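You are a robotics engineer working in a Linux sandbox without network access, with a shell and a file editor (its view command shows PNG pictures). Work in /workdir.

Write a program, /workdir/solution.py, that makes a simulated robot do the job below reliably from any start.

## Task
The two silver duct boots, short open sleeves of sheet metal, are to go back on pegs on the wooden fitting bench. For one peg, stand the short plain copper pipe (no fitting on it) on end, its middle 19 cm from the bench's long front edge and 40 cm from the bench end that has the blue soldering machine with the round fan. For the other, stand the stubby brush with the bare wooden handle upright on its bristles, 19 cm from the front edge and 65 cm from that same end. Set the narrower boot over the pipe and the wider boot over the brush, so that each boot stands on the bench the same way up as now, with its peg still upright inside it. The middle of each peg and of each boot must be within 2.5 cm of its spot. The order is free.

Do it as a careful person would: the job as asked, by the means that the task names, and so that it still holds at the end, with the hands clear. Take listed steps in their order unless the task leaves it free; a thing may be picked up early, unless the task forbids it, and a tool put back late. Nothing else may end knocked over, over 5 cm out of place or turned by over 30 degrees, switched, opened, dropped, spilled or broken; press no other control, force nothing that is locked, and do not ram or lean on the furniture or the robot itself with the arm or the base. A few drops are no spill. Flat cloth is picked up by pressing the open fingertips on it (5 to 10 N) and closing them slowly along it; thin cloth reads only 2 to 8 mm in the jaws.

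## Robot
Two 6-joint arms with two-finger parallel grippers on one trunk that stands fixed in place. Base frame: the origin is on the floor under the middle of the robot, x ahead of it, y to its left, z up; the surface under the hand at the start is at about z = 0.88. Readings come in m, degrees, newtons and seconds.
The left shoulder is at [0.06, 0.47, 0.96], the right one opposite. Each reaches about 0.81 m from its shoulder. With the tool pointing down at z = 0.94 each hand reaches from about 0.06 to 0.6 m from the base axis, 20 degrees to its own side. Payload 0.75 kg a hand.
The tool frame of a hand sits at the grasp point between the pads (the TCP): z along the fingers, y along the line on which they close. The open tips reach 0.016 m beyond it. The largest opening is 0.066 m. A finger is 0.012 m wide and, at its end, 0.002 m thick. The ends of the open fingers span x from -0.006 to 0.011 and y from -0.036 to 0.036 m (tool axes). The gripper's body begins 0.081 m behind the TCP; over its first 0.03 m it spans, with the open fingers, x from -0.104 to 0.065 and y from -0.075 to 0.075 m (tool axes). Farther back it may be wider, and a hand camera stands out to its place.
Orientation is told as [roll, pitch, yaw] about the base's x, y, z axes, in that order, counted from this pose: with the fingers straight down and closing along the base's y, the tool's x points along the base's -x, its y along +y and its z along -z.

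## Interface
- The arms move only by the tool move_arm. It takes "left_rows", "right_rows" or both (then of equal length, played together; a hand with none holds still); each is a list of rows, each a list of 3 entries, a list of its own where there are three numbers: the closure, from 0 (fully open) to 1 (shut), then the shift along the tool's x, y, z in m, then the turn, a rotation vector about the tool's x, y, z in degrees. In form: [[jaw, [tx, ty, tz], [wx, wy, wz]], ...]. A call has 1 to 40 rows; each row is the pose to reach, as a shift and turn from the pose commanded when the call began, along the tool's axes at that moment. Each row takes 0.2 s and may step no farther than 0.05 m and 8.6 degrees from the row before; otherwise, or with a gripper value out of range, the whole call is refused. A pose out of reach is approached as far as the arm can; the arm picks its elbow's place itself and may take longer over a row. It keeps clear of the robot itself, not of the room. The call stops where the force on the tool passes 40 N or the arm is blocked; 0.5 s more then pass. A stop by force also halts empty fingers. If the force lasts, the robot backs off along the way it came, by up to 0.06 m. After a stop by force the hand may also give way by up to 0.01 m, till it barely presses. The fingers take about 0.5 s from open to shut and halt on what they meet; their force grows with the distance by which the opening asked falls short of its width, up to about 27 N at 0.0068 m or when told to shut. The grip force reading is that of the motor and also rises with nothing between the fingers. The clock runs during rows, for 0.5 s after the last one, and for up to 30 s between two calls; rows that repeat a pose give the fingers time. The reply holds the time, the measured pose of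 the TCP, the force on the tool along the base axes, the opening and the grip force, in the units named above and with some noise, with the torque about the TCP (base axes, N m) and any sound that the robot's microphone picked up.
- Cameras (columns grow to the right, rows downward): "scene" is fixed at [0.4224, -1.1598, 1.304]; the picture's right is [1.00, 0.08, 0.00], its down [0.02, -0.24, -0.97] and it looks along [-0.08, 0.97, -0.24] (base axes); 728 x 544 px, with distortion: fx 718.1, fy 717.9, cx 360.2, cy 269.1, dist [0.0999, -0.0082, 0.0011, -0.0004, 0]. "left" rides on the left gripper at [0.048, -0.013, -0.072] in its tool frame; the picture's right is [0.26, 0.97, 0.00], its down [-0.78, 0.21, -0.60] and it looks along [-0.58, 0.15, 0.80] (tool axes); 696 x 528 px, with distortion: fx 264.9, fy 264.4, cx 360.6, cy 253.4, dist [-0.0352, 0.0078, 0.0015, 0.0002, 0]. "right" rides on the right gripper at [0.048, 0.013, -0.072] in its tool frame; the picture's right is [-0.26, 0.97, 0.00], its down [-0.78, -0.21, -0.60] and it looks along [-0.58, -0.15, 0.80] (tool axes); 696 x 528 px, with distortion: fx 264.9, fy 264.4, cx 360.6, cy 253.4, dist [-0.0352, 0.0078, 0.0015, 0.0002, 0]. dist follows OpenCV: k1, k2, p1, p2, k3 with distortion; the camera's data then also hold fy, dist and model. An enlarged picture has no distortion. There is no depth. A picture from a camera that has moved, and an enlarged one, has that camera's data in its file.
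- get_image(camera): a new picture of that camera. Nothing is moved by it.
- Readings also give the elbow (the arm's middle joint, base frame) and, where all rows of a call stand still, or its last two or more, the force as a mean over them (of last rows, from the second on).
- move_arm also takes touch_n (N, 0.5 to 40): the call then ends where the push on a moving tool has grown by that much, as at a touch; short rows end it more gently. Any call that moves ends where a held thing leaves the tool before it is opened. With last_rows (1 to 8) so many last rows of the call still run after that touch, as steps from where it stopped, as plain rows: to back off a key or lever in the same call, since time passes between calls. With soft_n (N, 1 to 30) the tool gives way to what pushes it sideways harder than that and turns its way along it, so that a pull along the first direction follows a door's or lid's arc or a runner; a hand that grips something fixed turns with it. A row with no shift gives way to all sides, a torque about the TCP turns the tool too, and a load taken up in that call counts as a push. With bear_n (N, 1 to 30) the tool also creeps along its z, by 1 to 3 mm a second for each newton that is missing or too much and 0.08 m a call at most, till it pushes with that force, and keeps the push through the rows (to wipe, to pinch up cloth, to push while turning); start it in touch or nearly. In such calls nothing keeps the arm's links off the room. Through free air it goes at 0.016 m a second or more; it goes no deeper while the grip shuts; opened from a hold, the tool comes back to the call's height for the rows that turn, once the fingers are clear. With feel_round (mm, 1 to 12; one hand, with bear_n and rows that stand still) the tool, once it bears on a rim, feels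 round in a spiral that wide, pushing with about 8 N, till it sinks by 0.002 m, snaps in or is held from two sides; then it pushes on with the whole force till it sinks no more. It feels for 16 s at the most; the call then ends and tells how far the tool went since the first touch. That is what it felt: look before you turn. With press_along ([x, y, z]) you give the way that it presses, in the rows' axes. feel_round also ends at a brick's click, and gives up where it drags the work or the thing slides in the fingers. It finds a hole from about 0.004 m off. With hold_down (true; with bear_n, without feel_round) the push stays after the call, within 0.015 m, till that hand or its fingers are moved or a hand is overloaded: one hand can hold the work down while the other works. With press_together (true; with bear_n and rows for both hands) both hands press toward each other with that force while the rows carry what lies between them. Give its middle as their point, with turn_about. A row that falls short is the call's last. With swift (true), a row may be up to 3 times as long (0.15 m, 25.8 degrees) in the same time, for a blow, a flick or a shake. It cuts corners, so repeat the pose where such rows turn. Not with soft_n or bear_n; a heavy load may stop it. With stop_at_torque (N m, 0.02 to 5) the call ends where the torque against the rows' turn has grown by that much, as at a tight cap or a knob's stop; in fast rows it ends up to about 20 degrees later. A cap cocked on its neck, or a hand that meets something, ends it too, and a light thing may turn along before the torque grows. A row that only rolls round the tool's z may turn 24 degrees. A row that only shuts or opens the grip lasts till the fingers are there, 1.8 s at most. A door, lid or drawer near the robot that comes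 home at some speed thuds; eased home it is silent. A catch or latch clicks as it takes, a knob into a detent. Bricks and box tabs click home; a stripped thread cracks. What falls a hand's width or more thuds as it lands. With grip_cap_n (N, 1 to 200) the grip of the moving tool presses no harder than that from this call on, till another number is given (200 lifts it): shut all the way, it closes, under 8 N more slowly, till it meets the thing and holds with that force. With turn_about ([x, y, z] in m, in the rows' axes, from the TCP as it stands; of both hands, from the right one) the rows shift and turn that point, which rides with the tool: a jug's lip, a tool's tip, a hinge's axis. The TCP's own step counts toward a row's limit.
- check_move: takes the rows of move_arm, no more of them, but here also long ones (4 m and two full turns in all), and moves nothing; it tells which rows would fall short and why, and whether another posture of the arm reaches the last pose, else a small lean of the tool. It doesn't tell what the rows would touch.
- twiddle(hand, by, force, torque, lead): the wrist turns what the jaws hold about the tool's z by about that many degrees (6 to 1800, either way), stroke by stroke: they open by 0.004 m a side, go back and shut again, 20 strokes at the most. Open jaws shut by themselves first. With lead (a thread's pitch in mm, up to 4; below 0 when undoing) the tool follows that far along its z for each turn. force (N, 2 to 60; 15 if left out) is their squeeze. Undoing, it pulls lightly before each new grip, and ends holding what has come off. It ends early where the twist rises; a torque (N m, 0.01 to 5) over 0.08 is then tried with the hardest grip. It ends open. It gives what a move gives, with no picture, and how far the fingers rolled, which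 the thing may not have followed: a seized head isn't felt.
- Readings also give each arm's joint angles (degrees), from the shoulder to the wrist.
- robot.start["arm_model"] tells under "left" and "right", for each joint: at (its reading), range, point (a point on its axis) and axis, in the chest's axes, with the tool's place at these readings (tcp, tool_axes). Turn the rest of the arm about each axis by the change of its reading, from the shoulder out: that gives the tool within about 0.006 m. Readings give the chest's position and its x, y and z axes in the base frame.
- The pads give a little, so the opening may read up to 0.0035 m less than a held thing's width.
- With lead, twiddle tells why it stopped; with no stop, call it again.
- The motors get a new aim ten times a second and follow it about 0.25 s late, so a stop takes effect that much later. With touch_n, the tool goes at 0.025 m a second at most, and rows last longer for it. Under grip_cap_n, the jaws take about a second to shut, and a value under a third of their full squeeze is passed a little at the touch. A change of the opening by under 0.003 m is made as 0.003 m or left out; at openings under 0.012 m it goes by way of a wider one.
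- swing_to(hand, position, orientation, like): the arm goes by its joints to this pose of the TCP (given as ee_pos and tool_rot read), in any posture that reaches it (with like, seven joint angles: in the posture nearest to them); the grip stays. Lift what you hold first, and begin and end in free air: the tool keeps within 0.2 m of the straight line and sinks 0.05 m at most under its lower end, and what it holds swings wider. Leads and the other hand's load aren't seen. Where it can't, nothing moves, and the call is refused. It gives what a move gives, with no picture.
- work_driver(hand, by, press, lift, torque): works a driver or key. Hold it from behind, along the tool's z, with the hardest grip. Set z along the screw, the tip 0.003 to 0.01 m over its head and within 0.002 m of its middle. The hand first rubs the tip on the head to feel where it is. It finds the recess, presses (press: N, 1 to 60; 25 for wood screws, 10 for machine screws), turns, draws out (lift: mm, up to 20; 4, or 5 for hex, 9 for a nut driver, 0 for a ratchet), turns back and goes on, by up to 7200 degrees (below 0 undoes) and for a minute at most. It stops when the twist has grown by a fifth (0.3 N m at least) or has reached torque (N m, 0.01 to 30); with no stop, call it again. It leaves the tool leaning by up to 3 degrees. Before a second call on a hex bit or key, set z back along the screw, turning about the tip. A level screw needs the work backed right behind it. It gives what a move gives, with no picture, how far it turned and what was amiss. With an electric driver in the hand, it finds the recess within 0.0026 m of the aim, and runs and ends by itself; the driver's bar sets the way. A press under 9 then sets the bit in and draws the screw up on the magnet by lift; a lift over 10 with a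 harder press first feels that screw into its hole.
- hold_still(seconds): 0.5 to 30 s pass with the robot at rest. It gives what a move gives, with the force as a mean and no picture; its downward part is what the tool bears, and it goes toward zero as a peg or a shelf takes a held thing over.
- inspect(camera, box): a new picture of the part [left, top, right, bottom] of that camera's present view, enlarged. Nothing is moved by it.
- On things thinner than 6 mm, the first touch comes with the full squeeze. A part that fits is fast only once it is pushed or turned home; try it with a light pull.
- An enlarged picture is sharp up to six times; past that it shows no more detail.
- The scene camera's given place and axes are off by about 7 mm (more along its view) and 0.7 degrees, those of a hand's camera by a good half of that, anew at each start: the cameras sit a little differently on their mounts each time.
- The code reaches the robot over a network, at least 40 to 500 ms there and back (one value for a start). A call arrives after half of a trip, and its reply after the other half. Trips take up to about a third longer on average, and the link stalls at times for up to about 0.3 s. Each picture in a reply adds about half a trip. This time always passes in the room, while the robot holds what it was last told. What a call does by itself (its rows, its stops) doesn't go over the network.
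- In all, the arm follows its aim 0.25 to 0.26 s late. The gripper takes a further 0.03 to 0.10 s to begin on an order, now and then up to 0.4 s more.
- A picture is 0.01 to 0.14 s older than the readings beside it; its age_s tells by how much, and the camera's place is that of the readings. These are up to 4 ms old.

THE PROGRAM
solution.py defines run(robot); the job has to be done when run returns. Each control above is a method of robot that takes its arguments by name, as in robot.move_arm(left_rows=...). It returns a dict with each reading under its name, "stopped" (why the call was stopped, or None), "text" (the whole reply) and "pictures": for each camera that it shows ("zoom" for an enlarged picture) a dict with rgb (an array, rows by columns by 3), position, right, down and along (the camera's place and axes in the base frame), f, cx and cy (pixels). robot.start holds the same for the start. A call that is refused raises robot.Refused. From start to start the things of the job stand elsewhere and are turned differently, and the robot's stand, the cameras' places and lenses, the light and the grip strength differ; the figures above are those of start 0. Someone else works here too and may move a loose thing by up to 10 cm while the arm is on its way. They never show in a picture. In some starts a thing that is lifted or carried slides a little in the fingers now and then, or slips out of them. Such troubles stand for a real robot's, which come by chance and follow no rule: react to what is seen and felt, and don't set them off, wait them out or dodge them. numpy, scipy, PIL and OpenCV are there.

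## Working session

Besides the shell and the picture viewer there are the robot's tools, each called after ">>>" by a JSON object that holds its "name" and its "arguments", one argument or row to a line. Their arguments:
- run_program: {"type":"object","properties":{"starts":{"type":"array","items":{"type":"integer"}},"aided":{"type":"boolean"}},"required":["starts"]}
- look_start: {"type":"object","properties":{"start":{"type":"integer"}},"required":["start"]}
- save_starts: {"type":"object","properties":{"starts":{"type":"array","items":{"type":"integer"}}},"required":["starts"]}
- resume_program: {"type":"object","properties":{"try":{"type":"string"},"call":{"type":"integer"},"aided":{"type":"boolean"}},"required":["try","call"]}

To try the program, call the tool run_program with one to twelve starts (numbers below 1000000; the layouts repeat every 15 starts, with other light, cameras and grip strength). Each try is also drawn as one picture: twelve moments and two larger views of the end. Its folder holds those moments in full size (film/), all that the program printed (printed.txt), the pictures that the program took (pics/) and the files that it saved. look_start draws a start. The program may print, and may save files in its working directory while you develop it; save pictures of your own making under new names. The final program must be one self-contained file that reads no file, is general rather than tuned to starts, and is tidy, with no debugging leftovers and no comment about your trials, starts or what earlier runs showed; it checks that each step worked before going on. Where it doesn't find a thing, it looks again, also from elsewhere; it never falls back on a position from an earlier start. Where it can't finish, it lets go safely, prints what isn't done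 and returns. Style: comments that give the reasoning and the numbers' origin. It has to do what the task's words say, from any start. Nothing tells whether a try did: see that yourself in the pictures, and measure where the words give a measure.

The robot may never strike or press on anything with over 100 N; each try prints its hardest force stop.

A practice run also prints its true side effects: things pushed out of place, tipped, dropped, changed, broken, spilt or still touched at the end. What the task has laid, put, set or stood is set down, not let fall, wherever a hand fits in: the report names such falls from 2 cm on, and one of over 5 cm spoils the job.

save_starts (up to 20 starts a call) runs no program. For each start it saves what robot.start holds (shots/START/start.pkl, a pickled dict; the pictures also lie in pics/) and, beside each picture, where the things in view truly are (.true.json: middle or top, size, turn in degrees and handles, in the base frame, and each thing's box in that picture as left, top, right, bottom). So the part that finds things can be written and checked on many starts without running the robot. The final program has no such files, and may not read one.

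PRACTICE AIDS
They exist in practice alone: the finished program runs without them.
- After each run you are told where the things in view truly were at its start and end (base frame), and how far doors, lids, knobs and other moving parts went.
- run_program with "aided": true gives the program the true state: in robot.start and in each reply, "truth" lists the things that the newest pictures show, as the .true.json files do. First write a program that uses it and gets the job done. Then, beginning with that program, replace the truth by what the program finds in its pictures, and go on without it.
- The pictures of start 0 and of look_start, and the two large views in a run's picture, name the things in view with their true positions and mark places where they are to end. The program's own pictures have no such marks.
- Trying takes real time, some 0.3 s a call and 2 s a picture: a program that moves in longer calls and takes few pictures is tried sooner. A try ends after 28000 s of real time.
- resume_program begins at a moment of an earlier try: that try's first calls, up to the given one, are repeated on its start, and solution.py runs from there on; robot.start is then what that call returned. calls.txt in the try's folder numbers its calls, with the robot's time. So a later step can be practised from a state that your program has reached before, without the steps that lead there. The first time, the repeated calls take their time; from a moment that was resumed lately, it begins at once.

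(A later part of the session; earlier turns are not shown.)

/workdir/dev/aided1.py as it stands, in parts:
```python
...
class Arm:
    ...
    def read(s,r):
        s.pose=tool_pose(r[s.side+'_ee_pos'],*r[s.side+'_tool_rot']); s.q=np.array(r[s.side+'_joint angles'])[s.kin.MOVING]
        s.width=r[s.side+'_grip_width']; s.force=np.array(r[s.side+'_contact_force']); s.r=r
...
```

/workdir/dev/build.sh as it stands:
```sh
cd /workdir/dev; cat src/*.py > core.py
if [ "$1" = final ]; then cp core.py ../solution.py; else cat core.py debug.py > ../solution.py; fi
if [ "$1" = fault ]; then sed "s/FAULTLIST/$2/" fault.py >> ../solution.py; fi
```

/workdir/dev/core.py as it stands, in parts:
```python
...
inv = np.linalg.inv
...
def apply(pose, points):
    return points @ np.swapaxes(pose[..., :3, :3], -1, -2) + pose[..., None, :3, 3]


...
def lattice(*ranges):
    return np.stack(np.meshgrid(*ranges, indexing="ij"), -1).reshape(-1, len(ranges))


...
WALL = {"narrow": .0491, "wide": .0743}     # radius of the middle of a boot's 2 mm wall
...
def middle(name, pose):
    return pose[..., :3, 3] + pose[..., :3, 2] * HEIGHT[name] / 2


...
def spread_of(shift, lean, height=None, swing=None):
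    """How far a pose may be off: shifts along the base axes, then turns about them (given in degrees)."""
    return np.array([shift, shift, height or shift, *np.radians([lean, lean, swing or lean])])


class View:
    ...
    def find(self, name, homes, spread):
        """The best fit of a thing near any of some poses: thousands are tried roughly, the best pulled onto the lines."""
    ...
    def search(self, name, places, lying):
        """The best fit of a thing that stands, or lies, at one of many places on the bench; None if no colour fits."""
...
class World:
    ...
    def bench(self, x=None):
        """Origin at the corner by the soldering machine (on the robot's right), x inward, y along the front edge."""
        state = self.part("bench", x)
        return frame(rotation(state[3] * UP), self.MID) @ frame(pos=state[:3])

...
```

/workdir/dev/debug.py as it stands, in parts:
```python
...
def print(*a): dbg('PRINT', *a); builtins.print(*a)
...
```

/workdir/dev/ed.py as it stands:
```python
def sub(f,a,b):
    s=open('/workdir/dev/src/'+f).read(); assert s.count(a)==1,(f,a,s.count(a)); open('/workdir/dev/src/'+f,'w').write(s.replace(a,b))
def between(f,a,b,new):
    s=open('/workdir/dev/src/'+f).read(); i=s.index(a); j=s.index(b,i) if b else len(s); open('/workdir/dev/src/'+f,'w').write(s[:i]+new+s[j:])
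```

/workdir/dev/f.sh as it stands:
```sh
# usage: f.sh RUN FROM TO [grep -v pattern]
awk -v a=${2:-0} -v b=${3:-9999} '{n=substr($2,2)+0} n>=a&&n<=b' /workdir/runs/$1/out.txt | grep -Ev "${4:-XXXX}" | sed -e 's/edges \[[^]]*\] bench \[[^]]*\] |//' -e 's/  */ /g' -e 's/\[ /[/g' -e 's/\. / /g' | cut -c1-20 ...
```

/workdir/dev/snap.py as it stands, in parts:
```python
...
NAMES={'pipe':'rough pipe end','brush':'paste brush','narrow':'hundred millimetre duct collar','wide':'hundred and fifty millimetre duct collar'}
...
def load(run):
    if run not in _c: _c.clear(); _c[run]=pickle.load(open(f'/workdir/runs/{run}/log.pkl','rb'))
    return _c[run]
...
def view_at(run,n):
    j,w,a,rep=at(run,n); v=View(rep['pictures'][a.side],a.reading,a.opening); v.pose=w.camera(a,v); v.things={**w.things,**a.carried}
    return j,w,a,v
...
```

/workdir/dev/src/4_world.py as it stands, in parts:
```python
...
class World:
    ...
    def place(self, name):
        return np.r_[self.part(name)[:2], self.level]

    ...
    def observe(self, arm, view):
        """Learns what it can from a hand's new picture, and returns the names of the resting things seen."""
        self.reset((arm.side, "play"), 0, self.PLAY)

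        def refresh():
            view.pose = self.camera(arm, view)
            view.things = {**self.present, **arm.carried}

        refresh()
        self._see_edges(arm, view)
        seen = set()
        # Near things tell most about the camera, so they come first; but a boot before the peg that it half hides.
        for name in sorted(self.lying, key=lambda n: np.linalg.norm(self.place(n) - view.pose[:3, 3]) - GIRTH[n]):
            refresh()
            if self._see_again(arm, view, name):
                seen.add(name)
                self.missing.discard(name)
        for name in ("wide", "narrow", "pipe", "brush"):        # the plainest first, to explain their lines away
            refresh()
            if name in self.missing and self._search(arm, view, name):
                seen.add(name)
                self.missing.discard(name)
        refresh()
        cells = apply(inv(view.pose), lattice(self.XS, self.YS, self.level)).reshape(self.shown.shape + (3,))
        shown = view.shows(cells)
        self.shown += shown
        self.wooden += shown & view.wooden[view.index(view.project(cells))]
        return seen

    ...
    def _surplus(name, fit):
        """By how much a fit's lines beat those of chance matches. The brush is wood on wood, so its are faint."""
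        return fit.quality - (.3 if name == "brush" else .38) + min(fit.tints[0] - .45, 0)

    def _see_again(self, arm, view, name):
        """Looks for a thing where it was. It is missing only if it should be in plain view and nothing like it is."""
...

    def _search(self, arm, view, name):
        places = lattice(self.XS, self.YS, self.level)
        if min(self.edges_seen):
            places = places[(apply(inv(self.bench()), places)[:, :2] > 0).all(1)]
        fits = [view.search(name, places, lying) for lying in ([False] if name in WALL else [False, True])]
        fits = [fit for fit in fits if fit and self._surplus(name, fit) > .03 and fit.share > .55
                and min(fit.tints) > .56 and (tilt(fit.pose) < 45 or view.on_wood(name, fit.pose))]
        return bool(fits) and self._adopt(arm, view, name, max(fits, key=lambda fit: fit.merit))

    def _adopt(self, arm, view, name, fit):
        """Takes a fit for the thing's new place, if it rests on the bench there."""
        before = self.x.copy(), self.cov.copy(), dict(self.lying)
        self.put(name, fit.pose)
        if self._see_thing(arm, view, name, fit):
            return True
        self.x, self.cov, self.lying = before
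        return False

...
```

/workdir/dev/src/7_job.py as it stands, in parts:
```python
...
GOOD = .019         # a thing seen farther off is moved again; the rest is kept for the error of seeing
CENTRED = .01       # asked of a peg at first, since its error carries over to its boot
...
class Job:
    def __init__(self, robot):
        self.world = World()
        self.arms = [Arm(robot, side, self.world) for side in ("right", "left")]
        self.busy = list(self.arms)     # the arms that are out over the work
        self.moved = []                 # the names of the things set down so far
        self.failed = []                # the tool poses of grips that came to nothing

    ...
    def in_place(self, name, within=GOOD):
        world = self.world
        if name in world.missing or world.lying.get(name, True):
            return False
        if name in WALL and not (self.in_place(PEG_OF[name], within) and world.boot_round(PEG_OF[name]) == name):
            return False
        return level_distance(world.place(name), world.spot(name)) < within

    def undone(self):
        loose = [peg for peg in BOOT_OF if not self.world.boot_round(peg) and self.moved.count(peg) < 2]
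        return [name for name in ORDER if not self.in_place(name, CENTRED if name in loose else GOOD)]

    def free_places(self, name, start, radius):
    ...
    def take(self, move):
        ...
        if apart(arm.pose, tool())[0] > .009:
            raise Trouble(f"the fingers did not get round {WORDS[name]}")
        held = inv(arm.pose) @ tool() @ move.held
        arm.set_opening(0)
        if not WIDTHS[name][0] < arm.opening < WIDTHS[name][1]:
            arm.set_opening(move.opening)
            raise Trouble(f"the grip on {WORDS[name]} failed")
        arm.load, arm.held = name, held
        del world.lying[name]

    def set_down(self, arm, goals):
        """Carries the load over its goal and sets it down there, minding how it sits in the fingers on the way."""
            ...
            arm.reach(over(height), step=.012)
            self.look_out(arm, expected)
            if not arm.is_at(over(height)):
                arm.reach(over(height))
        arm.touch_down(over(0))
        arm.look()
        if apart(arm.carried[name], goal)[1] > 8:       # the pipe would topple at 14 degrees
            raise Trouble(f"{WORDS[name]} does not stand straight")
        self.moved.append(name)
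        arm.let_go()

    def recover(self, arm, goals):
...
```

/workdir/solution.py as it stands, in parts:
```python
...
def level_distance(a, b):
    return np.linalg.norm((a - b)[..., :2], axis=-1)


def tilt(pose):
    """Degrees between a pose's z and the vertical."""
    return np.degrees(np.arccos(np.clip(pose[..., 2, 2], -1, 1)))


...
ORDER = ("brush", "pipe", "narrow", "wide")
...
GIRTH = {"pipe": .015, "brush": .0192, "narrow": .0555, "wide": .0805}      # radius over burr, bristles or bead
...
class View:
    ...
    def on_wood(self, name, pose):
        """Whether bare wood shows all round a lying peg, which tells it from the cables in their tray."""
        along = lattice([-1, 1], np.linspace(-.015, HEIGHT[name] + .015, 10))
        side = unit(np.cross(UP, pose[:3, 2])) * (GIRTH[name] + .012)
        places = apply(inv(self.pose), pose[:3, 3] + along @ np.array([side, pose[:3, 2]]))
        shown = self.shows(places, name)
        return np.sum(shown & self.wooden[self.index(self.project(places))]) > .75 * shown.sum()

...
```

```bash
cd /workdir/dev; sh f.sh 013_start62 63 69 ' mv |jaw|fit brush|fit wide|fit narrow' | cut -c1-170;  sh f.sh 013_start61 60 66 ' mv |jaw|fit brush|fit wide|fit narrow' | cut -c1-170; cat > t_rival.py <<'E'
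from snap import *
import sys
for run in sys.argv[1:]:
    start,LOG,SNAP=load(run)
    for n,s in SNAP.items():
        if n<14: continue
        for name in s['missing']&{'pipe','brush'}&s['lying'].keys():
            j,w,a,v=view_at(run,n+1); v.things={**w.present,**{b:w.pose(b) for b in WALL if b in w.lying}}
            places=lattice(w.XS,w.YS,w.level); places=places[(apply(inv(w.bench()),places)[:,:2]>0).all(1)]
            tr=[t for t in LOG[n][2].get('truth',[]) if t['name']==NAMES[name]]
            pose=w.pose(name); far=np.linalg.norm(middle(name,pose)-v.pose[:3,3])
            f=[v.find(name,pose,spread_of(.005+.02*far,3))]+[v.search(name,places,l) for l in (False,True)]
            print(run,n+1,name,'true tilt',tr and tr[0]['tilt'],*[f"{k} m{x.merit:.2f} q{x.quality:.2f} s{x.share:.2f} t{x.tints.min():.2f} d{1000*np.linalg.norm(middle(name,x.pose)-(tr[0]['centre'] if tr else middle(name,pose))):.0f} |" for k,x in zip(('again','stand','lie'),f) if x])
E
python3 t_rival.py 013_start61 013_start62 013_start65 > /tmp/a.txt & python3 t_rival.py 012_start46 012_start52 012_start59 013_start68 > /tmp/b.txt; wait; cat /tmp/a.txt /tmp/b.txt | cut -c10-
```

```text
 116.7 #63 fit pipe n=1 m0.27 q0.48 s0.99 t0.61/0.61 tilt2 [364 -209 920.]
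 116.7 #63 look r cam [312 -204 1206.] brush [385.9 69.8] e[-2.1 -4.2 -3.5] t0/0 | narrow [306.1 -389.3] e[-1.9 -0.3 -4 ] t0/0 | pipe [363.4 -209.3] e[-40.6 10.7 38 ] t0/
 116.7 #63 PLAN pipe -> pipe [388 -179 876.] 24 cost 0.1 right open 0.066 q [41 10 95 0 75 -4.] lean 0
 121.2 #65 fit pipe n=1 m0.21 q0.42 s0.99 t0.68/0.68 tilt2 [376 -219 930.]
 121.2 #65 look r cam [328 -241 1143.] pipe [371 -211.5] e[-33 8.5 38.4] t0/90 |
 125.0 #67 fit pipe n=1 m-0.14 q0.08 s0.99 t0.51/0.51 tilt1 [361 -211 928.]
 125.0 #67 fit pipe n=132 m-0.04 q0.13 s0.26 t0.52/0.52 tilt0 [430 -197 930.]
 125.0 #67 fit pipe n=1200 m0.36 q0.65 s0.68 t0.91/0.91 tilt91 [404 -218 888.]
 125.0 #67 look r cam [258 -394 1209.] narrow [308.8 -388.3] e[0.8 0.7 -3.8] t0/0 | pipeL [403.4 -219 ] e[-0.6 1 -3.4] t90/90 |
 125.0 #67 PRINT Trouble: the copper pipe is not where it was
 125.0 #67 STEP recover
 125.0 #67 STEP survey
 129.7 #69 fit pipe n=1 m0.42 q0.63 s0.99 t0.71/0.71 tilt90 [403 -219 893.]
 129.7 #69 look r cam [355 -221 1210.] narrow [308.7 -388.3] e[0.7 0.7 -3.9] t0/0 | pipeL [403.7 -219 ] e[-0.3 1 -3.5] t90/90 |
 129.7 #69 PLAN pipe -> pipe [390 -178 876.] 24 cost 1.1 right open 0.066 q [29 35 73 13 93 31.] lean 25
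 115.0 #60 fit pipe n=1 m0.25 q0.47 s0.99 t0.85/0.85 tilt3 [379 -213 933.]
 115.0 #60 look r cam [312 -202 1211.] brush [389.7 69.9] e[-1.3 -2.1 -1.2] t0/0 | narrow [332.8 -369.6] e[-3.2 -1.6 -1.7] t0/0 | pipe [379.1 -212.3] e[-46.9 7.7 40.3] t0
 115.0 #60 PLAN pipe -> pipe [388 -180 878.] 24 cost 0.1 right open 0.066 q [39 12 92 0 76 -6.] lean 0
 119.9 #62 fit pipe n=1 m0.24 q0.44 s0.99 t0.67/0.67 tilt1 [382 -221 929.]
 119.9 #62 look r cam [344 -245 1147.] pipe [382.8 -214.4] e[-43.2 5.6 40.7] t0/90 |
 123.8 #64 fit pipe n=1 m-0.13 q0.08 s0.99 t0.50/0.50 tilt0 [383 -216 933.]
 123.8 #64 fit pipe n=137 m0.01 q0.24 s0.10 t0.66/0.66 tilt1 [468 -208 937.]
 123.8 #64 fit pipe n=1200 m0.34 q0.60 s0.71 t0.91/0.91 tilt89 [425 -221 894.]
 123.8 #64 look r cam [286 -374 1213.] narrow [335.3 -368.9] e[-0.7 -0.9 -1.3] t0/0 | pipeL [424.9 -220.7] e[-1.1 -0.7 -0.9] t90/90 |
 123.8 #64 PRINT Trouble: the copper pipe is not where it was
 123.8 #64 STEP recover
 123.8 #64 STEP survey
 128.6 #66 fit pipe n=1 m0.44 q0.65 s0.99 t0.71/0.71 tilt91 [425 -220 897.]
 128.6 #66 look r cam [376 -225 1213.] narrow [335.3 -368.8] e[-0.7 -0.8 -1.5] t0/0 | pipeL [425.1 -220.4] e[-0.9 -0.4 -1.1] t90/90 |
 128.6 #66 PLAN pipe -> pipe [390 -179 878.] 24 cost 1.6 right open 0.066 q [44 10 113 -26 41 -118.] lean 25
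61 40 brush true tilt 0 again m0.21 q0.42 s0.99 t0.63 d2 | stand m0.21 q0.42 s0.99 t0.63 d3 | lie m0.09 q0.29 s0.99 t0.61 d285 |
61 60 pipe true tilt 90 again m0.25 q0.47 s0.99 t0.85 d62 | stand m0.27 q0.48 s0.99 t0.57 d41 | lie m0.48 q0.68 s0.99 t0.70 d4 |
61 66 pipe true tilt 90 again m0.44 q0.65 s0.99 t0.71 d5 | stand m0.31 q0.53 s0.99 t0.63 d34 | lie m0.44 q0.65 s0.99 t0.71 d4 |
61 97 pipe true tilt [] again m0.31 q0.51 s0.99 t0.81 d8 | stand m0.30 q0.51 s0.99 t0.79 d7 | lie m-0.08 q0.16 s0.98 t0.47 d45 |
61 130 pipe true tilt [] again m0.35 q0.55 s0.99 t0.85 d4 | stand m0.35 q0.56 s0.99 t0.81 d4 | lie m0.13 q0.37 s0.73 t0.54 d40 |
61 161 brush true tilt [] again m0.31 q0.52 s0.99 t0.68 d4 | stand m0.30 q0.51 s0.99 t0.69 d4 | lie m0.10 q0.30 s0.99 t0.61 d291 |
61 164 pipe true tilt [] again m0.34 q0.55 s0.99 t0.81 d4 | stand m0.35 q0.55 s0.99 t0.81 d4 | lie m0.12 q0.36 s0.77 t0.50 d35 |
61 167 brush true tilt [] again m0.30 q0.50 s0.99 t0.71 d4 | stand m0.30 q0.50 s0.99 t0.71 d4 | lie m0.06 q0.27 s0.99 t0.53 d271 |
62 43 brush true tilt 0 again m0.28 q0.48 s0.99 t0.72 d3 | stand m0.28 q0.48 s0.99 t0.72 d4 | lie m0.07 q0.36 s0.69 t0.35 d285 |
62 63 pipe true tilt 90 again m0.26 q0.47 s0.99 t0.74 d50 | stand m0.28 q0.48 s0.99 t0.55 d30 | lie m0.45 q0.65 s0.99 t0.69 d4 |
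62 69 pipe true tilt 90 again m0.43 q0.63 s0.99 t0.71 d2 | stand m0.28 q0.50 s0.99 t0.67 d32 | lie m0.43 q0.63 s0.99 t0.71 d2 |
62 99 pipe true tilt 0 again m0.31 q0.52 s0.99 t0.55 d10 | stand m0.31 q0.52 s0.99 t0.55 d11 | lie m0.12 q0.53 s0.63 t0.12 d323 |
62 130 pipe true tilt 0 again m0.41 q0.63 s0.99 t0.81 d16 | stand m0.42 q0.63 s0.99 t0.81 d17 | lie m0.14 q0.37 s0.73 t0.54 d46 |
62 160 brush true tilt 0 again m0.35 q0.55 s0.99 t0.72 d3 | stand m0.35 q0.55 s0.99 t0.72 d3 | lie m0.12 q0.36 s0.59 t0.56 d285 |
62 163 pipe true tilt 0 again m0.40 q0.62 s0.99 t0.81 d15 | stand m0.41 q0.63 s0.99 t0.81 d16 | lie m0.15 q0.39 s0.75 t0.52 d45 |
62 166 brush true tilt 0 again m0.35 q0.55 s0.99 t0.75 d3 | stand m0.35 q0.55 s0.99 t0.75 d3 | lie m0.10 q0.31 s0.80 t0.57 d183 |
65 31 brush true tilt 0 again m-0.27 q0.10 s0.99 t0.14 d24 | stand m0.29 q0.49 s0.99 t0.76 d8 | lie m0.13 q0.41 s0.47 t0.55 d98 |
65 63 brush true tilt 0 again m0.25 q0.46 s0.99 t0.72 d8 | stand m0.27 q0.48 s0.99 t0.72 d10 | lie m0.11 q0.35 s0.88 t0.47 d261 |
65 85 pipe true tilt 90 again m0.45 q0.66 s0.99 t0.57 d7 | stand m0.33 q0.54 s0.99 t0.56 d31 | lie m0.44 q0.65 s0.99 t0.57 d7 |
65 102 pipe true tilt 90 again m-0.35 q0.03 s0.99 t0.09 d97 | stand m0.18 q0.67 s0.14 t0.55 d418 | lie m0.44 q0.65 s0.99 t0.56 d7 |
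65 132 pipe true tilt 0 again m0.37 q0.57 s0.99 t0.92 d15 | stand m0.36 q0.57 s0.99 t0.92 d13 | lie m0.27 q0.65 s0.76 t0.19 d345 |
65 165 pipe true tilt 0 again m0.41 q0.62 s0.99 t0.93 d16 | stand m0.42 q0.63 s0.99 t0.93 d17 | lie m0.09 q0.34 s0.62 t0.55 d48 |
65 197 brush true tilt 0 again m0.34 q0.55 s0.99 t0.80 d6 | stand m0.34 q0.55 s0.99 t0.80 d6 | lie m0.10 q0.38 s0.84 t0.40 d288 |
65 200 pipe true tilt 0 again m0.38 q0.59 s0.99 t0.93 d15 | stand m0.40 q0.61 s0.99 t0.93 d15 | lie m0.08 q0.33 s0.54 t0.49 d49 |
65 203 brush true tilt 0 again m0.34 q0.55 s0.99 t0.80 d6 | stand m0.34 q0.54 s0.99 t0.80 d5 | lie m0.13 q0.40 s0.80 t0.44 d285 |
46 41 brush true tilt 0 again m0.20 q0.40 s0.99 t0.72 d5 | stand m0.20 q0.41 s0.99 t0.72 d3 | lie m0.08 q0.29 s0.99 t0.60 d294 |
46 69 pipe true tilt 0 again m0.19 q0.40 s0.96 t0.55 d14 | stand m0.29 q0.50 s0.96 t0.55 d13 | lie m0.14 q0.40 s0.61 t0.52 d228 |
46 99 pipe true tilt 0 again m0.36 q0.58 s0.99 t0.81 d26 | stand m0.37 q0.60 s0.99 t0.81 d27 | lie m0.10 q0.33 s0.73 t0.61 d40 |
46 139 brush true tilt 0 again m0.32 q0.53 s0.99 t0.74 d4 | stand m0.32 q0.53 s0.99 t0.74 d4 | lie m0.06 q0.28 s0.92 t0.55 d179 |
46 142 pipe true tilt 0 again m0.38 q0.61 s0.99 t0.85 d24 | stand m0.39 q0.61 s0.99 t0.85 d26 | lie m0.12 q0.35 s0.73 t0.57 d45 |
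46 145 brush true tilt 0 again m0.32 q0.52 s0.99 t0.77 d5 | stand m0.31 q0.52 s0.99 t0.77 d5 | lie m0.07 q0.28 s0.99 t0.53 d282 |
52 41 brush true tilt 0 again m0.20 q0.40 s0.99 t0.67 d5 | stand m0.20 q0.40 s0.99 t0.67 d6 | lie m0.11 q0.35 s0.99 t0.44 d283 |
52 69 pipe true tilt 0 again m0.32 q0.53 s0.99 t0.72 d13 | stand m0.30 q0.52 s0.99 t0.55 d13 | lie m0.13 q0.44 s0.59 t0.41 d237 |
52 103 pipe true tilt 0 again m0.40 q0.61 s0.99 t0.85 d18 | stand m0.40 q0.61 s0.99 t0.85 d19 | lie m0.11 q0.33 s0.72 t0.58 d44 |
52 135 brush true tilt 0 again m0.29 q0.49 s0.99 t0.69 d4 | stand m0.30 q0.50 s0.99 t0.69 d5 | lie m0.10 q0.34 s0.99 t0.44 d288 |
52 138 pipe true tilt 0 again m0.38 q0.60 s0.99 t0.85 d18 | stand m0.40 q0.62 s0.99 t0.85 d19 | lie m0.08 q0.30 s0.72 t0.55 d43 |
52 141 brush true tilt 0 again m0.32 q0.53 s0.99 t0.64 d5 | stand m0.32 q0.52 s0.99 t0.67 d6 | lie m0.12 q0.37 s0.99 t0.44 d288 |
59 39 brush true tilt 0 again m0.24 q0.45 s0.99 t0.67 d10 | stand m0.24 q0.45 s0.99 t0.67 d12 | lie m0.21 q0.55 s0.44 t0.55 d248 |
59 73 pipe true tilt 180 again m0.29 q0.50 s0.99 t0.59 d22 | stand m0.29 q0.51 s0.99 t0.59 d24 | lie m0.16 q0.55 s0.66 t0.17 d347 |
59 105 pipe true tilt 180 again m0.30 q0.51 s0.99 t0.76 d8 | stand m0.32 q0.52 s0.99 t0.76 d7 | lie m0.12 q0.34 s0.77 t0.64 d46 |
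59 136 brush true tilt 0 again m0.32 q0.52 s0.99 t0.73 d5 | stand m0.32 q0.52 s0.99 t0.73 d5 | lie m0.08 q0.29 s0.96 t0.64 d184 |
59 139 pipe true tilt 180 again m0.34 q0.55 s0.99 t0.80 d6 | stand m0.34 q0.54 s0.99 t0.80 d6 | lie m0.10 q0.32 s0.76 t0.64 d46 |
59 142 brush true tilt 0 again m0.33 q0.53 s0.99 t0.73 d4 | stand m0.33 q0.54 s0.99 t0.78 d4 | lie m0.10 q0.32 s0.84 t0.64 d177 |
68 31 brush true tilt 0 again m0.18 q0.43 s0.99 t0.71 d5 | stand m0.24 q0.45 s0.99 t0.72 d8 | lie m0.15 q0.42 s0.50 t0.64 d297 |
68 61 brush true tilt 0 again m0.24 q0.45 s0.99 t0.72 d5 | stand m0.24 q0.45 s0.99 t0.72 d5 | lie m0.13 q0.34 s0.93 t0.55 d262 |
68 88 pipe true tilt 180 again m0.50 q0.71 s0.99 t0.93 d15 | stand m0.50 q0.72 s0.99 t0.93 d16 | lie m0.03 q0.23 s0.99 t0.70 d38 |
68 119 pipe true tilt 180 again m0.40 q0.61 s0.99 t0.93 d11 | stand m0.40 q0.61 s0.99 t0.93 d6 | lie m0.12 q0.38 s0.49 t0.78 d51 |
68 152 brush true tilt 0 again m0.38 q0.58 s0.99 t0.72 d5 | stand m0.38 q0.58 s0.99 t0.72 d5 | lie m0.06 q0.31 s0.58 t0.50 d241 |
68 155 pipe true tilt 180 again m0.38 q0.59 s0.99 t0.93 d18 | stand m0.39 q0.61 s0.99 t0.93 d9 | lie m0.12 q0.37 s0.49 t0.78 d48 |
68 158 brush true tilt 0 again m0.30 q0.50 s0.99 t0.72 d4 | stand m0.30 q0.51 s0.99 t0.72 d4 | lie m0.10 q0.34 s0.96 t0.48 d261 |
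```

```bash
cd /workdir/dev; python3 - <<'E'
from ed import *
between('4_world.py','        for name in sorted(self.lying, key','        for name in ("wide", "narrow", "pipe", "brush"):','''        for name in sorted(self.present, key=lambda n: np.linalg.norm(self.place(n) - view.pose[:3, 3]) - GIRTH[n]):
            refresh()
            if self._see_again(arm, view, name):
                seen.add(name)
''')
between('4_world.py','    def _search(self','    def _adopt','''    def _search(self, arm, view, name):
        """Looks all over the picture for a thing. A lying peg half fits a standing one, so only the best fit counts."""
        places = lattice(self.XS, self.YS, self.level)
        if min(self.edges_seen):
            places = places[(apply(inv(self.bench()), places)[:, :2] > 0).all(1)]
        fits = [view.search(name, places, lying) for lying in ([False] if name in WALL else [False, True])]
        if name in self.lying:
            fits.append(view.find(name, self.pose(name), spread_of(.01, 3)))
        fits = [fit for fit in fits if fit and fit.share > .55 and (tilt(fit.pose) < 45 or view.on_wood(name, fit.pose))]
        if not fits:
            return False
        fit = max(fits, key=lambda fit: fit.merit)
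        # Away from its last place, its colours have to speak for it as well as its lines.
        likely = name in self.lying and level_distance(middle(name, fit.pose), self.place(name)) < .05
        return self._surplus(name, fit) > .03 and (likely or min(fit.tints) > .56) and self._adopt(arm, view, name, fit)

''')
sub('7_job.py','''        self.failed = []  ''','''        self.adrift = set()             # taken up and not set down since; wherever such a thing fell, it is set anew
        self.failed = []  ''')
sub('7_job.py','''        return [name for name in ORDER if not self.in_place(name, CENTRED if name in loose else GOOD)]''','''        return [name for name in ORDER
                if name in self.adrift or not self.in_place(name, CENTRED if name in loose else GOOD)]''')
sub('7_job.py','''        del world.lying[name]
''','''        del world.lying[name]
        self.adrift.add(name)
''')
sub('7_job.py','''        self.moved.append(name)
''','''        self.moved.append(name)
        self.adrift.remove(name)
''')
E
sh build.sh fault "[('brush',(.1,.9),70),('brush',(.1,.9),60),('narrow',(.7,1),8),('wide',(.7,1),8)]"; sed -i 's/^        _F\[.f.\] = .*/        _F["f"] = _FAULTS[int(_F["rng"].random() * 997) % len(_FAULTS)]; builtins.print("fault", _F["f"])/' fault.py;  sh build.sh fault "[('brush',(.1,.9),70),('brush',(.1,.9),60),('narrow',(.7,1),8),('wide',(.7,1),8)]"; python3 -c "import ast;ast.parse(open('../solution.py').read())"
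```

```text
(no output)
```

>>> {"name": "run_program", "arguments": {
  "starts": [67,70,71,72,73,74,75,76],
  "aided": true
}}

```text
start 67: the program ran to its end; ended at 667 s after 263 calls; force stops 0; side effects: g collar tipped; g collar was dropped, not set down; picture: runs/014_start67/film.png
truly, at the start (base frame, m): rough pipe end middle [0.355, -0.23, 0.893], turned 90.0 degrees; fitting bench top [0.33, 0.65, 0.88], turned 90.0 degrees; paste brush middle [0.303, -0.065, 0.922], turned -51.0 degrees; hundred millimetre duct collar middle [0.345, -0.434, 0.925], turned 53.0 degrees; hundred and fifty millimetre duct collar middle [0.262, 0.211, 0.925], turned -1.0 degrees; lugged cable middle [0.555, 0.088, 0.891], turned -90.0 degrees; lugged cable middle [0.6, 0.088, 0.891], turned -90.0 degrees; solder reel middle [0.6, -0.51, 0.9], turned 90.0 degrees; cable tray middle [0.6, 0.16, 0.89], turned -90.0 degrees; sleeved cable middle [0.555, 0.232, 0.891], turned -90.0 degrees; lugged cable middle [0.645, 0.088, 0.891], turned -90.0 degrees; sleeved cable middle [0.6, 0.232, 0.891], turned -90.0 degrees; flux brush middle [0.71, -0.44, 0.92], turned 90.0 degrees; forty millimetre plastic elbow middle [0.35, 0.43, 0.902], turned 90.0 degrees
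truly, at the end (base frame, m): rough pipe end middle [0.379, -0.306, 0.895], turned 5.0 degrees; fitting bench top [0.33, 0.65, 0.88], turned 90.0 degrees; paste brush middle [0.393, 0.017, 0.922], turned -36.0 degrees; hundred millimetre duct collar middle [0.36, -0.391, 0.927], turned -11.0 degrees; hundred and fifty millimetre duct collar middle [0.262, 0.211, 0.925], turned -1.0 degrees; forty millimetre plastic elbow middle [0.35, 0.43, 0.902], turned 90.0 degrees; press joint middle [0.531, 0.6, 0.898], turned -89.0 degrees; solder reel middle [0.6, -0.51, 0.9], turned 90.0 degrees; sleeved cable middle [0.555, 0.232, 0.891], turned -90.0 degrees; press joint middle [0.577, 0.6, 0.898], turned -91.0 degrees; sleeved cable middle [0.6, 0.232, 0.891], turned -90.0 degrees
truly, parts that move: spark button slides from 0 (shut) to 4 (open) mm: -0 at the start, -0 to -0 on the way, -0 at the end
fault ('narrow', (0.7, 1), 8)
Trouble: the narrower boot slipped out of the fingers
Trouble: could not find the narrower boot
Trouble: could not find the narrower boot
Trouble: could not find the narrower boot
Not done: the copper pipe does not stand upright on its spot.
Not done: the narrower boot does not stand over the copper pipe on its spot.
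Not done: the wider boot does not stand over the brush on its spot.

start 70: the program ran to its end; ended at 427 s after 188 calls; force stops 0; side effects: pvc bend was pushed out of place; picture: runs/014_start70/film.png
truly, at the start (base frame, m): rough pipe end middle [0.355, -0.18, 0.893], turned 90.0 degrees; fitting bench top [0.33, 0.7, 0.88], turned 90.0 degrees; paste brush middle [0.324, -0.039, 0.922], turned 63.0 degrees; hundred millimetre duct collar middle [0.286, -0.323, 0.925], turned 87.0 degrees; hundred and fifty millimetre duct collar middle [0.31, 0.21, 0.925], turned 121.0 degrees; lugged cable middle [0.555, 0.138, 0.891], turned -90.0 degrees; lugged cable middle [0.6, 0.138, 0.891], turned -90.0 degrees; sleeved cable middle [0.555, 0.282, 0.891], turned -90.0 degrees; cable tray middle [0.6, 0.21, 0.89], turned -90.0 degrees; lugged cable middle [0.645, 0.138, 0.891], turned -90.0 degrees; sleeved cable middle [0.6, 0.282, 0.891], turned -90.0 degrees; forty millimetre plastic elbow middle [0.35, 0.48, 0.902], turned 90.0 degrees
truly, at the end (base frame, m): rough pipe end middle [0.395, -0.186, 0.935], turned 59.0 degrees; paste brush middle [0.394, 0.068, 0.922], turned -44.0 degrees; hundred millimetre duct collar middle [0.384, -0.177, 0.925], turned 84.0 degrees; hundred and fifty millimetre duct collar middle [0.392, 0.071, 0.925], turned 95.0 degrees; forty millimetre plastic elbow middle [0.317, 0.509, 0.902], turned 46.0 degrees; sleeved cable middle [0.555, 0.282, 0.891], turned -90.0 degrees; solder reel middle [0.6, -0.46, 0.9], turned 90.0 degrees; sleeved cable middle [0.6, 0.282, 0.891], turned -90.0 degrees
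fault ('brush', (0.1, 0.9), 60)
Trouble: the brush slipped out of the fingers

start 71: the program ran to its end; ended at 695 s after 249 calls; force stops 0; side effects: g collar tipped; g collar was dropped, not set down; picture: runs/014_start71/film.png
truly, at the start (base frame, m): rough pipe end middle [0.405, -0.18, 0.893], turned 90.0 degrees; fitting bench top [0.38, 0.7, 0.88], turned 90.0 degrees; paste brush middle [0.39, -0.102, 0.922], turned 118.0 degrees; hundred millimetre duct collar middle [0.336, -0.298, 0.925], turned -14.0 degrees; hundred and fifty millimetre duct collar middle [0.443, 0.313, 0.925], turned 143.0 degrees; lugged cable middle [0.605, 0.138, 0.891], turned -90.0 degrees; lugged cable middle [0.65, 0.138, 0.891], turned -90.0 degrees; sleeved cable middle [0.605, 0.282, 0.891], turned -90.0 degrees; cable tray middle [0.65, 0.21, 0.89], turned -90.0 degrees; forty millimetre plastic elbow middle [0.4, 0.48, 0.902], turned 90.0 degrees
truly, at the end (base frame, m): rough pipe end middle [0.451, -0.266, 0.897], turned 16.0 degrees; fitting bench top [0.38, 0.7, 0.88], turned 90.0 degrees; paste brush middle [0.442, 0.073, 0.922], turned 119.0 degrees; hundred millimetre duct collar middle [0.452, -0.307, 0.927], turned 16.0 degrees; hundred and fifty millimetre duct collar middle [0.443, 0.313, 0.925], turned 143.0 degrees; forty millimetre plastic elbow middle [0.4, 0.48, 0.902], turned 90.0 degrees; sleeved cable middle [0.605, 0.282, 0.891], turned -90.0 degrees; solder reel middle [0.65, -0.46, 0.9], turned 90.0 degrees
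fault ('narrow', (0.7, 1), 8)
Trouble: the narrower boot slipped out of the fingers
Trouble: could not find the narrower boot
Trouble: could not find the narrower boot
Trouble: could not find the narrower boot
Not done: the copper pipe does not stand upright on its spot.
Not done: the narrower boot does not stand over the copper pipe on its spot.
Not done: the wider boot does not stand over the brush on its spot.

start 72: the program ran to its end; ended at 320 s after 171 calls; force stops 0; side effects: g collar was dropped, not set down; picture: runs/014_start72/film.png
truly, at the start (base frame, m): rough pipe end middle [0.355, -0.18, 0.893], turned 90.0 degrees; paste brush middle [0.291, -0.073, 0.922], turned -178.0 degrees; hundred millimetre duct collar middle [0.429, -0.407, 0.925], turned 59.0 degrees; hundred and fifty millimetre duct collar middle [0.304, 0.205, 0.925], turned -27.0 degrees; lugged cable middle [0.555, 0.138, 0.891], turned -90.0 degrees; lugged cable middle [0.6, 0.138, 0.891], turned -90.0 degrees; cable tray middle [0.6, 0.21, 0.89], turned -90.0 degrees; sleeved cable middle [0.555, 0.282, 0.891], turned -90.0 degrees; lugged cable middle [0.645, 0.138, 0.891], turned -90.0 degrees; sleeved cable middle [0.6, 0.282, 0.891], turned -90.0 degrees
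truly, at the end (base frame, m): rough pipe end middle [0.388, -0.175, 0.935], turned 59.0 degrees; paste brush middle [0.4, 0.067, 0.922], turned -178.0 degrees; hundred millimetre duct collar middle [0.39, -0.181, 0.925], turned 82.0 degrees; hundred and fifty millimetre duct collar middle [0.394, 0.07, 0.925], turned -83.0 degrees; forty millimetre plastic elbow middle [0.35, 0.48, 0.902], turned 90.0 degrees; sleeved cable middle [0.555, 0.282, 0.891], turned -90.0 degrees; solder reel middle [0.6, -0.46, 0.9], turned 90.0 degrees; press joint middle [0.531, 0.65, 0.898], turned -89.0 degrees; sleeved cable middle [0.6, 0.282, 0.891], turned -90.0 degrees; press joint middle [0.577, 0.65, 0.898], turned -91.0 degrees
truly, parts that move: spark button slides from 0 (shut) to 4 (open) mm: -0 at the start, -0 to -0 on the way, -0 at the end; hot-air dial turns from 0 (shut) to 180 (open) degrees: 0 at the start, 0 to 0 on the way, 0 at the end
fault ('wide', (0.7, 1), 8)
Trouble: the copper pipe is not where it was
Trouble: the wider boot slipped out of the fingers

start 73: the program ran to its end; ended at 697 s after 253 calls; force stops 0; side effects: g collar tipped; g collar was dropped, not set down; picture: runs/014_start73/film.png
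truly, at the start (base frame, m): rough pipe end middle [0.405, -0.18, 0.893], turned 90.0 degrees; paste brush middle [0.359, -0.063, 0.922], turned 85.0 degrees; hundred millimetre duct collar middle [0.438, -0.375, 0.925], turned -22.0 degrees; hundred and fifty millimetre duct collar middle [0.351, 0.301, 0.925], turned 127.0 degrees; lugged cable middle [0.605, 0.138, 0.891], turned -90.0 degrees; lugged cable middle [0.65, 0.138, 0.891], turned -90.0 degrees; solder reel middle [0.65, -0.46, 0.9], turned 90.0 degrees; sleeved cable middle [0.605, 0.282, 0.891], turned -90.0 degrees; cable tray middle [0.65, 0.21, 0.89], turned -90.0 degrees; lugged cable middle [0.695, 0.138, 0.891], turned -90.0 degrees
truly, at the end (base frame, m): rough pipe end middle [0.511, -0.134, 0.897], turned 136.0 degrees; paste brush middle [0.44, 0.065, 0.922], turned 88.0 degrees; hundred millimetre duct collar middle [0.537, -0.118, 0.927], turned -44.0 degrees; hundred and fifty millimetre duct collar middle [0.351, 0.301, 0.925], turned 127.0 degrees; forty millimetre plastic elbow middle [0.4, 0.48, 0.902], turned 90.0 degrees; sleeved cable middle [0.605, 0.282, 0.891], turned -90.0 degrees; solder reel middle [0.65, -0.46, 0.9], turned 90.0 degrees
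truly, parts that move: spark button slides from 0 (shut) to 4 (open) mm: -0 at the start, -0 to -0 on the way, -0 at the end
fault ('narrow', (0.7, 1), 8)
Trouble: the narrower boot slipped out of the fingers
Trouble: could not find the narrower boot
Trouble: could not find the narrower boot
Trouble: could not find the narrower boot
Not done: the copper pipe does not stand upright on its spot.
Not done: the narrower boot does not stand over the copper pipe on its spot.
Not done: the wider boot does not stand over the brush on its spot.

start 74: the program ran to its end; ended at 862 s after 324 calls; force stops 0; side effects: none; picture: runs/014_start74/film.png
truly, at the start (base frame, m): rough pipe end middle [0.355, -0.18, 0.893], turned 90.0 degrees; fitting bench top [0.33, 0.7, 0.88], turned 90.0 degrees; paste brush middle [0.293, -0.05, 0.922], turned -156.0 degrees; hundred millimetre duct collar middle [0.405, -0.312, 0.925], turned -61.0 degrees; hundred and fifty millimetre duct collar middle [0.334, 0.282, 0.925], turned 124.0 degrees; lugged cable middle [0.555, 0.138, 0.891], turned -90.0 degrees; lugged cable middle [0.6, 0.138, 0.891], turned -90.0 degrees; cable tray middle [0.6, 0.21, 0.89], turned -90.0 degrees; sleeved cable middle [0.555, 0.282, 0.891], turned -90.0 degrees; lugged cable middle [0.645, 0.138, 0.891], turned -90.0 degrees; sleeved cable middle [0.6, 0.282, 0.891], turned -90.0 degrees
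truly, at the end (base frame, m): rough pipe end middle [0.392, -0.179, 0.935], turned -105.0 degrees; fitting bench top [0.33, 0.7, 0.88], turned 90.0 degrees; paste brush middle [0.39, 0.074, 0.922], turned -14.0 degrees; hundred millimetre duct collar middle [0.385, -0.176, 0.925], turned -37.0 degrees; hundred and fifty millimetre duct collar middle [0.391, 0.071, 0.925], turned 82.0 degrees; forty millimetre plastic elbow middle [0.35, 0.48, 0.902], turned 90.0 degrees; sleeved cable middle [0.555, 0.282, 0.891], turned -90.0 degrees; solder reel middle [0.6, -0.46, 0.9], turned 90.0 degrees; press joint middle [0.531, 0.65, 0.898], turned -89.0 degrees; sleeved cable middle [0.6, 0.282, 0.891], turned -90.0 degrees; press joint middle [0.577, 0.65, 0.898], turned -91.0 degrees
truly, parts that move: spark button slides from 0 (shut) to 4 (open) mm: -0 at the start, -0 to -0 on the way, -0 at the end
fault ('brush', (0.1, 0.9), 70)
Trouble: the brush slipped out of the fingers
Trouble: could not find the brush
Trouble: could not find the brush

start 75: the program ran to its end; ended at 308 s after 166 calls; force stops 0; side effects: none; picture: runs/014_start75/film.png
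truly, at the start (base frame, m): rough pipe end middle [0.405, -0.18, 0.893], turned 90.0 degrees; fitting bench top [0.38, 0.7, 0.88], turned 90.0 degrees; paste brush middle [0.338, -0.098, 0.922], turned 1.0 degrees; hundred millimetre duct collar middle [0.489, -0.27, 0.925], turned 87.0 degrees; hundred and fifty millimetre duct collar middle [0.417, 0.247, 0.925], turned 121.0 degrees; solder reel middle [0.65, -0.46, 0.9], turned 90.0 degrees; lugged cable middle [0.605, 0.138, 0.891], turned -90.0 degrees; flux brush middle [0.76, -0.39, 0.92], turned 90.0 degrees; lugged cable middle [0.65, 0.138, 0.891], turned -90.0 degrees; sleeved cable middle [0.605, 0.282, 0.891], turned -90.0 degrees; cable tray middle [0.65, 0.21, 0.89], turned -90.0 degrees
truly, at the end (base frame, m): 
fault ('wide', (0.7, 1), 8)
Trouble: the wider boot cannot be made out from close by
Trouble: the wider boot slipped out of the fingers

start 76: the program ran to its end; ended at 637 s after 199 calls; force stops 0; side effects: paste brush tipped; paste brush is still touched; paste brush was dropped, not set down; picture: runs/014_start76/film.png
truly, at the start (base frame, m): rough pipe end middle [0.355, -0.18, 0.893], turned 90.0 degrees; fitting bench top [0.33, 0.7, 0.88], turned 90.0 degrees; paste brush middle [0.29, -0.058, 0.922], turned -100.0 degrees; hundred millimetre duct collar middle [0.336, -0.368, 0.925], turned -64.0 degrees; hundred and fifty millimetre duct collar middle [0.309, 0.31, 0.925], turned 174.0 degrees; lugged cable middle [0.555, 0.138, 0.891], turned -90.0 degrees; lugged cable middle [0.6, 0.138, 0.891], turned -90.0 degrees; sleeved cable middle [0.555, 0.282, 0.891], turned -90.0 degrees; cable tray middle [0.6, 0.21, 0.89],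 turned -90.0 degrees; lugged cable middle [0.645, 0.138, 0.891], turned -90.0 degrees; sleeved cable middle [0.6, 0.282, 0.891], turned -90.0 degrees; forty millimetre plastic elbow middle [0.35, 0.48, 0.902], turned 90.0 degrees; sleeved cable middle [0.645, 0.282, 0.891], turned -90.0 degrees
truly, at the end (base frame, m): rough pipe end middle [0.355, -0.18, 0.893], turned 90.0 degrees; fitting bench top [0.33, 0.7, 0.88], turned 90.0 degrees; paste brush middle [0.164, -0.023, 0.848], turned 162.0 degrees; hundred millimetre duct collar middle [0.336, -0.368, 0.925], turned -64.0 degrees; hundred and fifty millimetre duct collar middle [0.309, 0.31, 0.925], turned 174.0 degrees; forty millimetre plastic elbow middle [0.35, 0.48, 0.902], turned 90.0 degrees; sleeved cable middle [0.555, 0.282, 0.891], turned -90.0 degrees; solder reel middle [0.6, -0.46, 0.9], turned 90.0 degrees; press joint middle [0.531, 0.65, 0.898], turned -89.0 degrees; sleeved cable middle [0.6, 0.282, 0.891], turned -90.0 degrees; press joint middle [0.577, 0.65, 0.898], turned -91.0 degrees
truly, parts that move: spark button slides from 0 (shut) to 4 (open) mm: -0 at the start, -0 to -0 on the way, -0 at the end
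fault ('brush', (0.1, 0.9), 70)
Trouble: the brush slipped out of the fingers
Trouble: could not find the brush
Trouble: could not find the brush
Trouble: could not find the brush
Not done: the brush does not stand upright on its spot.
Not done: the copper pipe does not stand upright on its spot.
Not done: the narrower boot does not stand over the copper pipe on its spot.
Not done: the wider boot does not stand over the brush on its spot.
```

```bash
cd /workdir/dev; python3 health.py 014_start7[0245]; grep -E "PLAN|PRINT|FAULT" ../runs/014_start7[024]/out.txt | sed -e 's/  */ /g' | cut -c17-140; sh f.sh 013_start65 72 100 'fit|look' | cut -c1-120 | grep -B4 slipped
```

```text
014_start70 Fmax 28@149 worst [(7, 'pipe', '#106'), (7, 'pipe', '#108')] gate 0 plans bwbpnw miss #32: brush
      #32 brush release [ 25.  93. -71.] t1>94
014_start72 Fmax 31@55 worst [(5, 'wide', '#148'), (5, 'pipe', '#71')] gate 0 plans bppnww miss
      #52 pipe moved [57. 54.  0.] t90>90
      #133 wide release [ 136. -133. -106.] t1>0
      #145 brush moved [ 7. -2.  0.] t0>0
014_start74 Fmax 32@64 worst [(6, 'brush', '#222'), (6, 'narrow', '#265')] gate 0 plans bbpnw miss #33: brush pipe #36: brush pipe #39: brush pipe #42: brush #44: brush #46: brush #49: brush #51: brush #53: brush #56: brush #58: brush #60: brush #62: brush #65: brush #67: brush #70: brush #72: brush #74: brush #77: brush #79: brush #82: brush #84: brush #86: brush #89: brush #91: brush #93: brush #96: brush #98: brush #100: brush #102: brush #105: brush #107: brush #110: brush #112: brush #114: brush #117: brush #119: brush #122: brush #124: brush #126: brush #129: brush #131: brush #133: brush #136: brush #138: brush #140: brush #142: brush #145: brush #147: brush #150: brush #152: brush #154: brush #157: brush #159: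 brush #162: brush #164: brush #166: brush #169: brush #171: brush #173: brush #176: brush #178: brush #180: brush #182: brush #185: brush #187: brush
      #33 brush release [ 10. 110. -71.] t1>94
014_start75 Fmax 33@140 worst [(210, 'wide', '#142'), (203, 'wide', '#139')] gate 0 plans bpnwww miss
t70/out.txt: 36.4 #14 PLAN brush -> brush [392. 67. 879.] 24 cost 0.3 left open 0.066 q [63. 36. 59. -1. 70. 3.] lean 15
t70/out.txt: 62.1 #25 FAULT ('brush', (0.1, 0.9), 60)
t70/out.txt: 67.1 #28 PRINT Trouble: the brush slipped out of the fingers
t70/out.txt: 90.4 #35 PLAN brush -> wide [412. 390. 878.] 24 cost 0.2 left open 0.03 q [ 58. 2. 108. 0. 71. -2.] lean 0
t70/out.txt: 152.6 #62 PLAN brush -> brush [391. 68. 879.] 24 cost 1.4 left open 0.066 q [ 49. 15. 107. 23. 33. 138.] lean 2
t70/out.txt: 220.3 #91 PLAN pipe -> pipe [ 390. -181. 880.] 24 cost 0.9 right open 0.066 q [36. 32. 78. 15. 91. 34.] lean 25
t70/out.txt: 277.4 #119 PLAN narrow -> narrow [ 392. -182. 880.] 24 cost 1.5 right open 0.03 q [ 44. -14. 125. 0. 69. -1.] l
t70/out.txt: 333.5 #150 PLAN wide -> wide [393. 71. 880.] 24 cost 0.2 left open 0.03 q [ 25. 1. 108. 0. 71. -5.] lean 0
t72/out.txt: 34.2 #14 PLAN brush -> brush [389. 72. 880.] 24 cost 0.4 left open 0.066 q [68. 39. 54. -2. 72. 8.] lean 15
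t72/out.txt: 76.4 #43 PLAN pipe -> pipe [ 388. -177. 879.] 24 cost 0.9 right open 0.066 q [37. 32. 77. 14. 91. 34.] lean 25
t72/out.txt: 99.3 #52 PRINT Trouble: the copper pipe is not where it was
t72/out.txt: 106.9 #56 PLAN pipe -> pipe [ 390. -176. 879.] 24 cost 1.4 right open 0.066 q [ 55. 21. 99. -34. 47. -106.] lea
t72/out.txt: 165.0 #86 PLAN narrow -> narrow [ 389. -175. 879.] 24 cost 1.6 right open 0.03 q [ 2. 5. 103. 0. 72. 2.] lean 0
t72/out.txt: 211.2 #116 PLAN wide -> wide [391. 71. 879.] 24 cost 0.2 left open 0.03 q [ 59. 1. 108. 0. 71. -1.] lean 0
t72/out.txt: 237.0 #128 FAULT ('wide', (0.7, 1), 8)
t72/out.txt: 241.1 #131 PRINT Trouble: the wider boot slipped out of the fingers
t72/out.txt: 244.7 #133 PLAN wide -> wide [392. 72. 879.] 24 cost 0.5 left open 0.03 q [41. 28. 70. -3. 67. 11.] lean 15
t74/out.txt: 31.8 #12 PLAN brush -> brush [391. 75. 878.] 24 cost 0.3 left open 0.066 q [66. 34. 63. -2. 68. 7.] lean 15
t74/out.txt: 58.1 #26 FAULT ('brush', (0.1, 0.9), 70)
t74/out.txt: 62.6 #29 PRINT Trouble: the brush slipped out of the fingers
t74/out.txt: 347.1 #119 PRINT Trouble: could not find the brush
t74/out.txt: 470.6 #159 PRINT Trouble: could not find the brush
t74/out.txt: 564.0 #190 PLAN brush -> brush [395. 71. 878.] 24 cost 1.4 left open 0.066 q [ 65. 10. 115. -22. 29. -142.] lea
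t74/out.txt: 649.6 #222 PLAN pipe -> pipe [ 395. -179. 878.] 24 cost 2.2 right open 0.066 q [ 58. 8. 118. -38. 43. -96.] lea
t74/out.txt: 730.2 #255 PLAN narrow -> narrow [ 396. -179. 878.] 24 cost 1.5 right open 0.03 q [ 32. 7. 101. 0. 72. 2.] lean
t74/out.txt: 779.9 #286 PLAN wide -> wide [395. 72. 878.] 24 cost 0.3 left open 0.03 q [ 47. -2. 112. 0. 70. 2.] lean 0
 160.6 #76 mv r 4 [380 -180 893.] err [-0.4 -0.6 -3 ] 0.4 F [1 2 7.] w 0.066
 161.8 #77 jaw 0 0.0268
 161.8 #77 STEP set_down
 163.2 #78 mv r 4 [380 -181 918.] err [-0.6 -0.1 -6.8] 1.1 F [0 -0 -10.] w 0.028
 165.2 #80 PRINT Trouble: the copper pipe slipped out of the fingers
--
 192.5 #94 mv r 3 [414 -181 899.] err [-1.2 0.2 2.3] 0.4 F [-12 -8 -3.] w 0.0659
 194.2 #95 jaw 0 0.0271
 194.2 #95 STEP set_down
 195.6 #96 mv r 4 [414 -180 927.] err [-0.5 0.1 -3.1] 0.5 F [1 1 -9.] w 0.0271
 199.2 #98 PRINT Trouble: the copper pipe slipped out of the fingers
```

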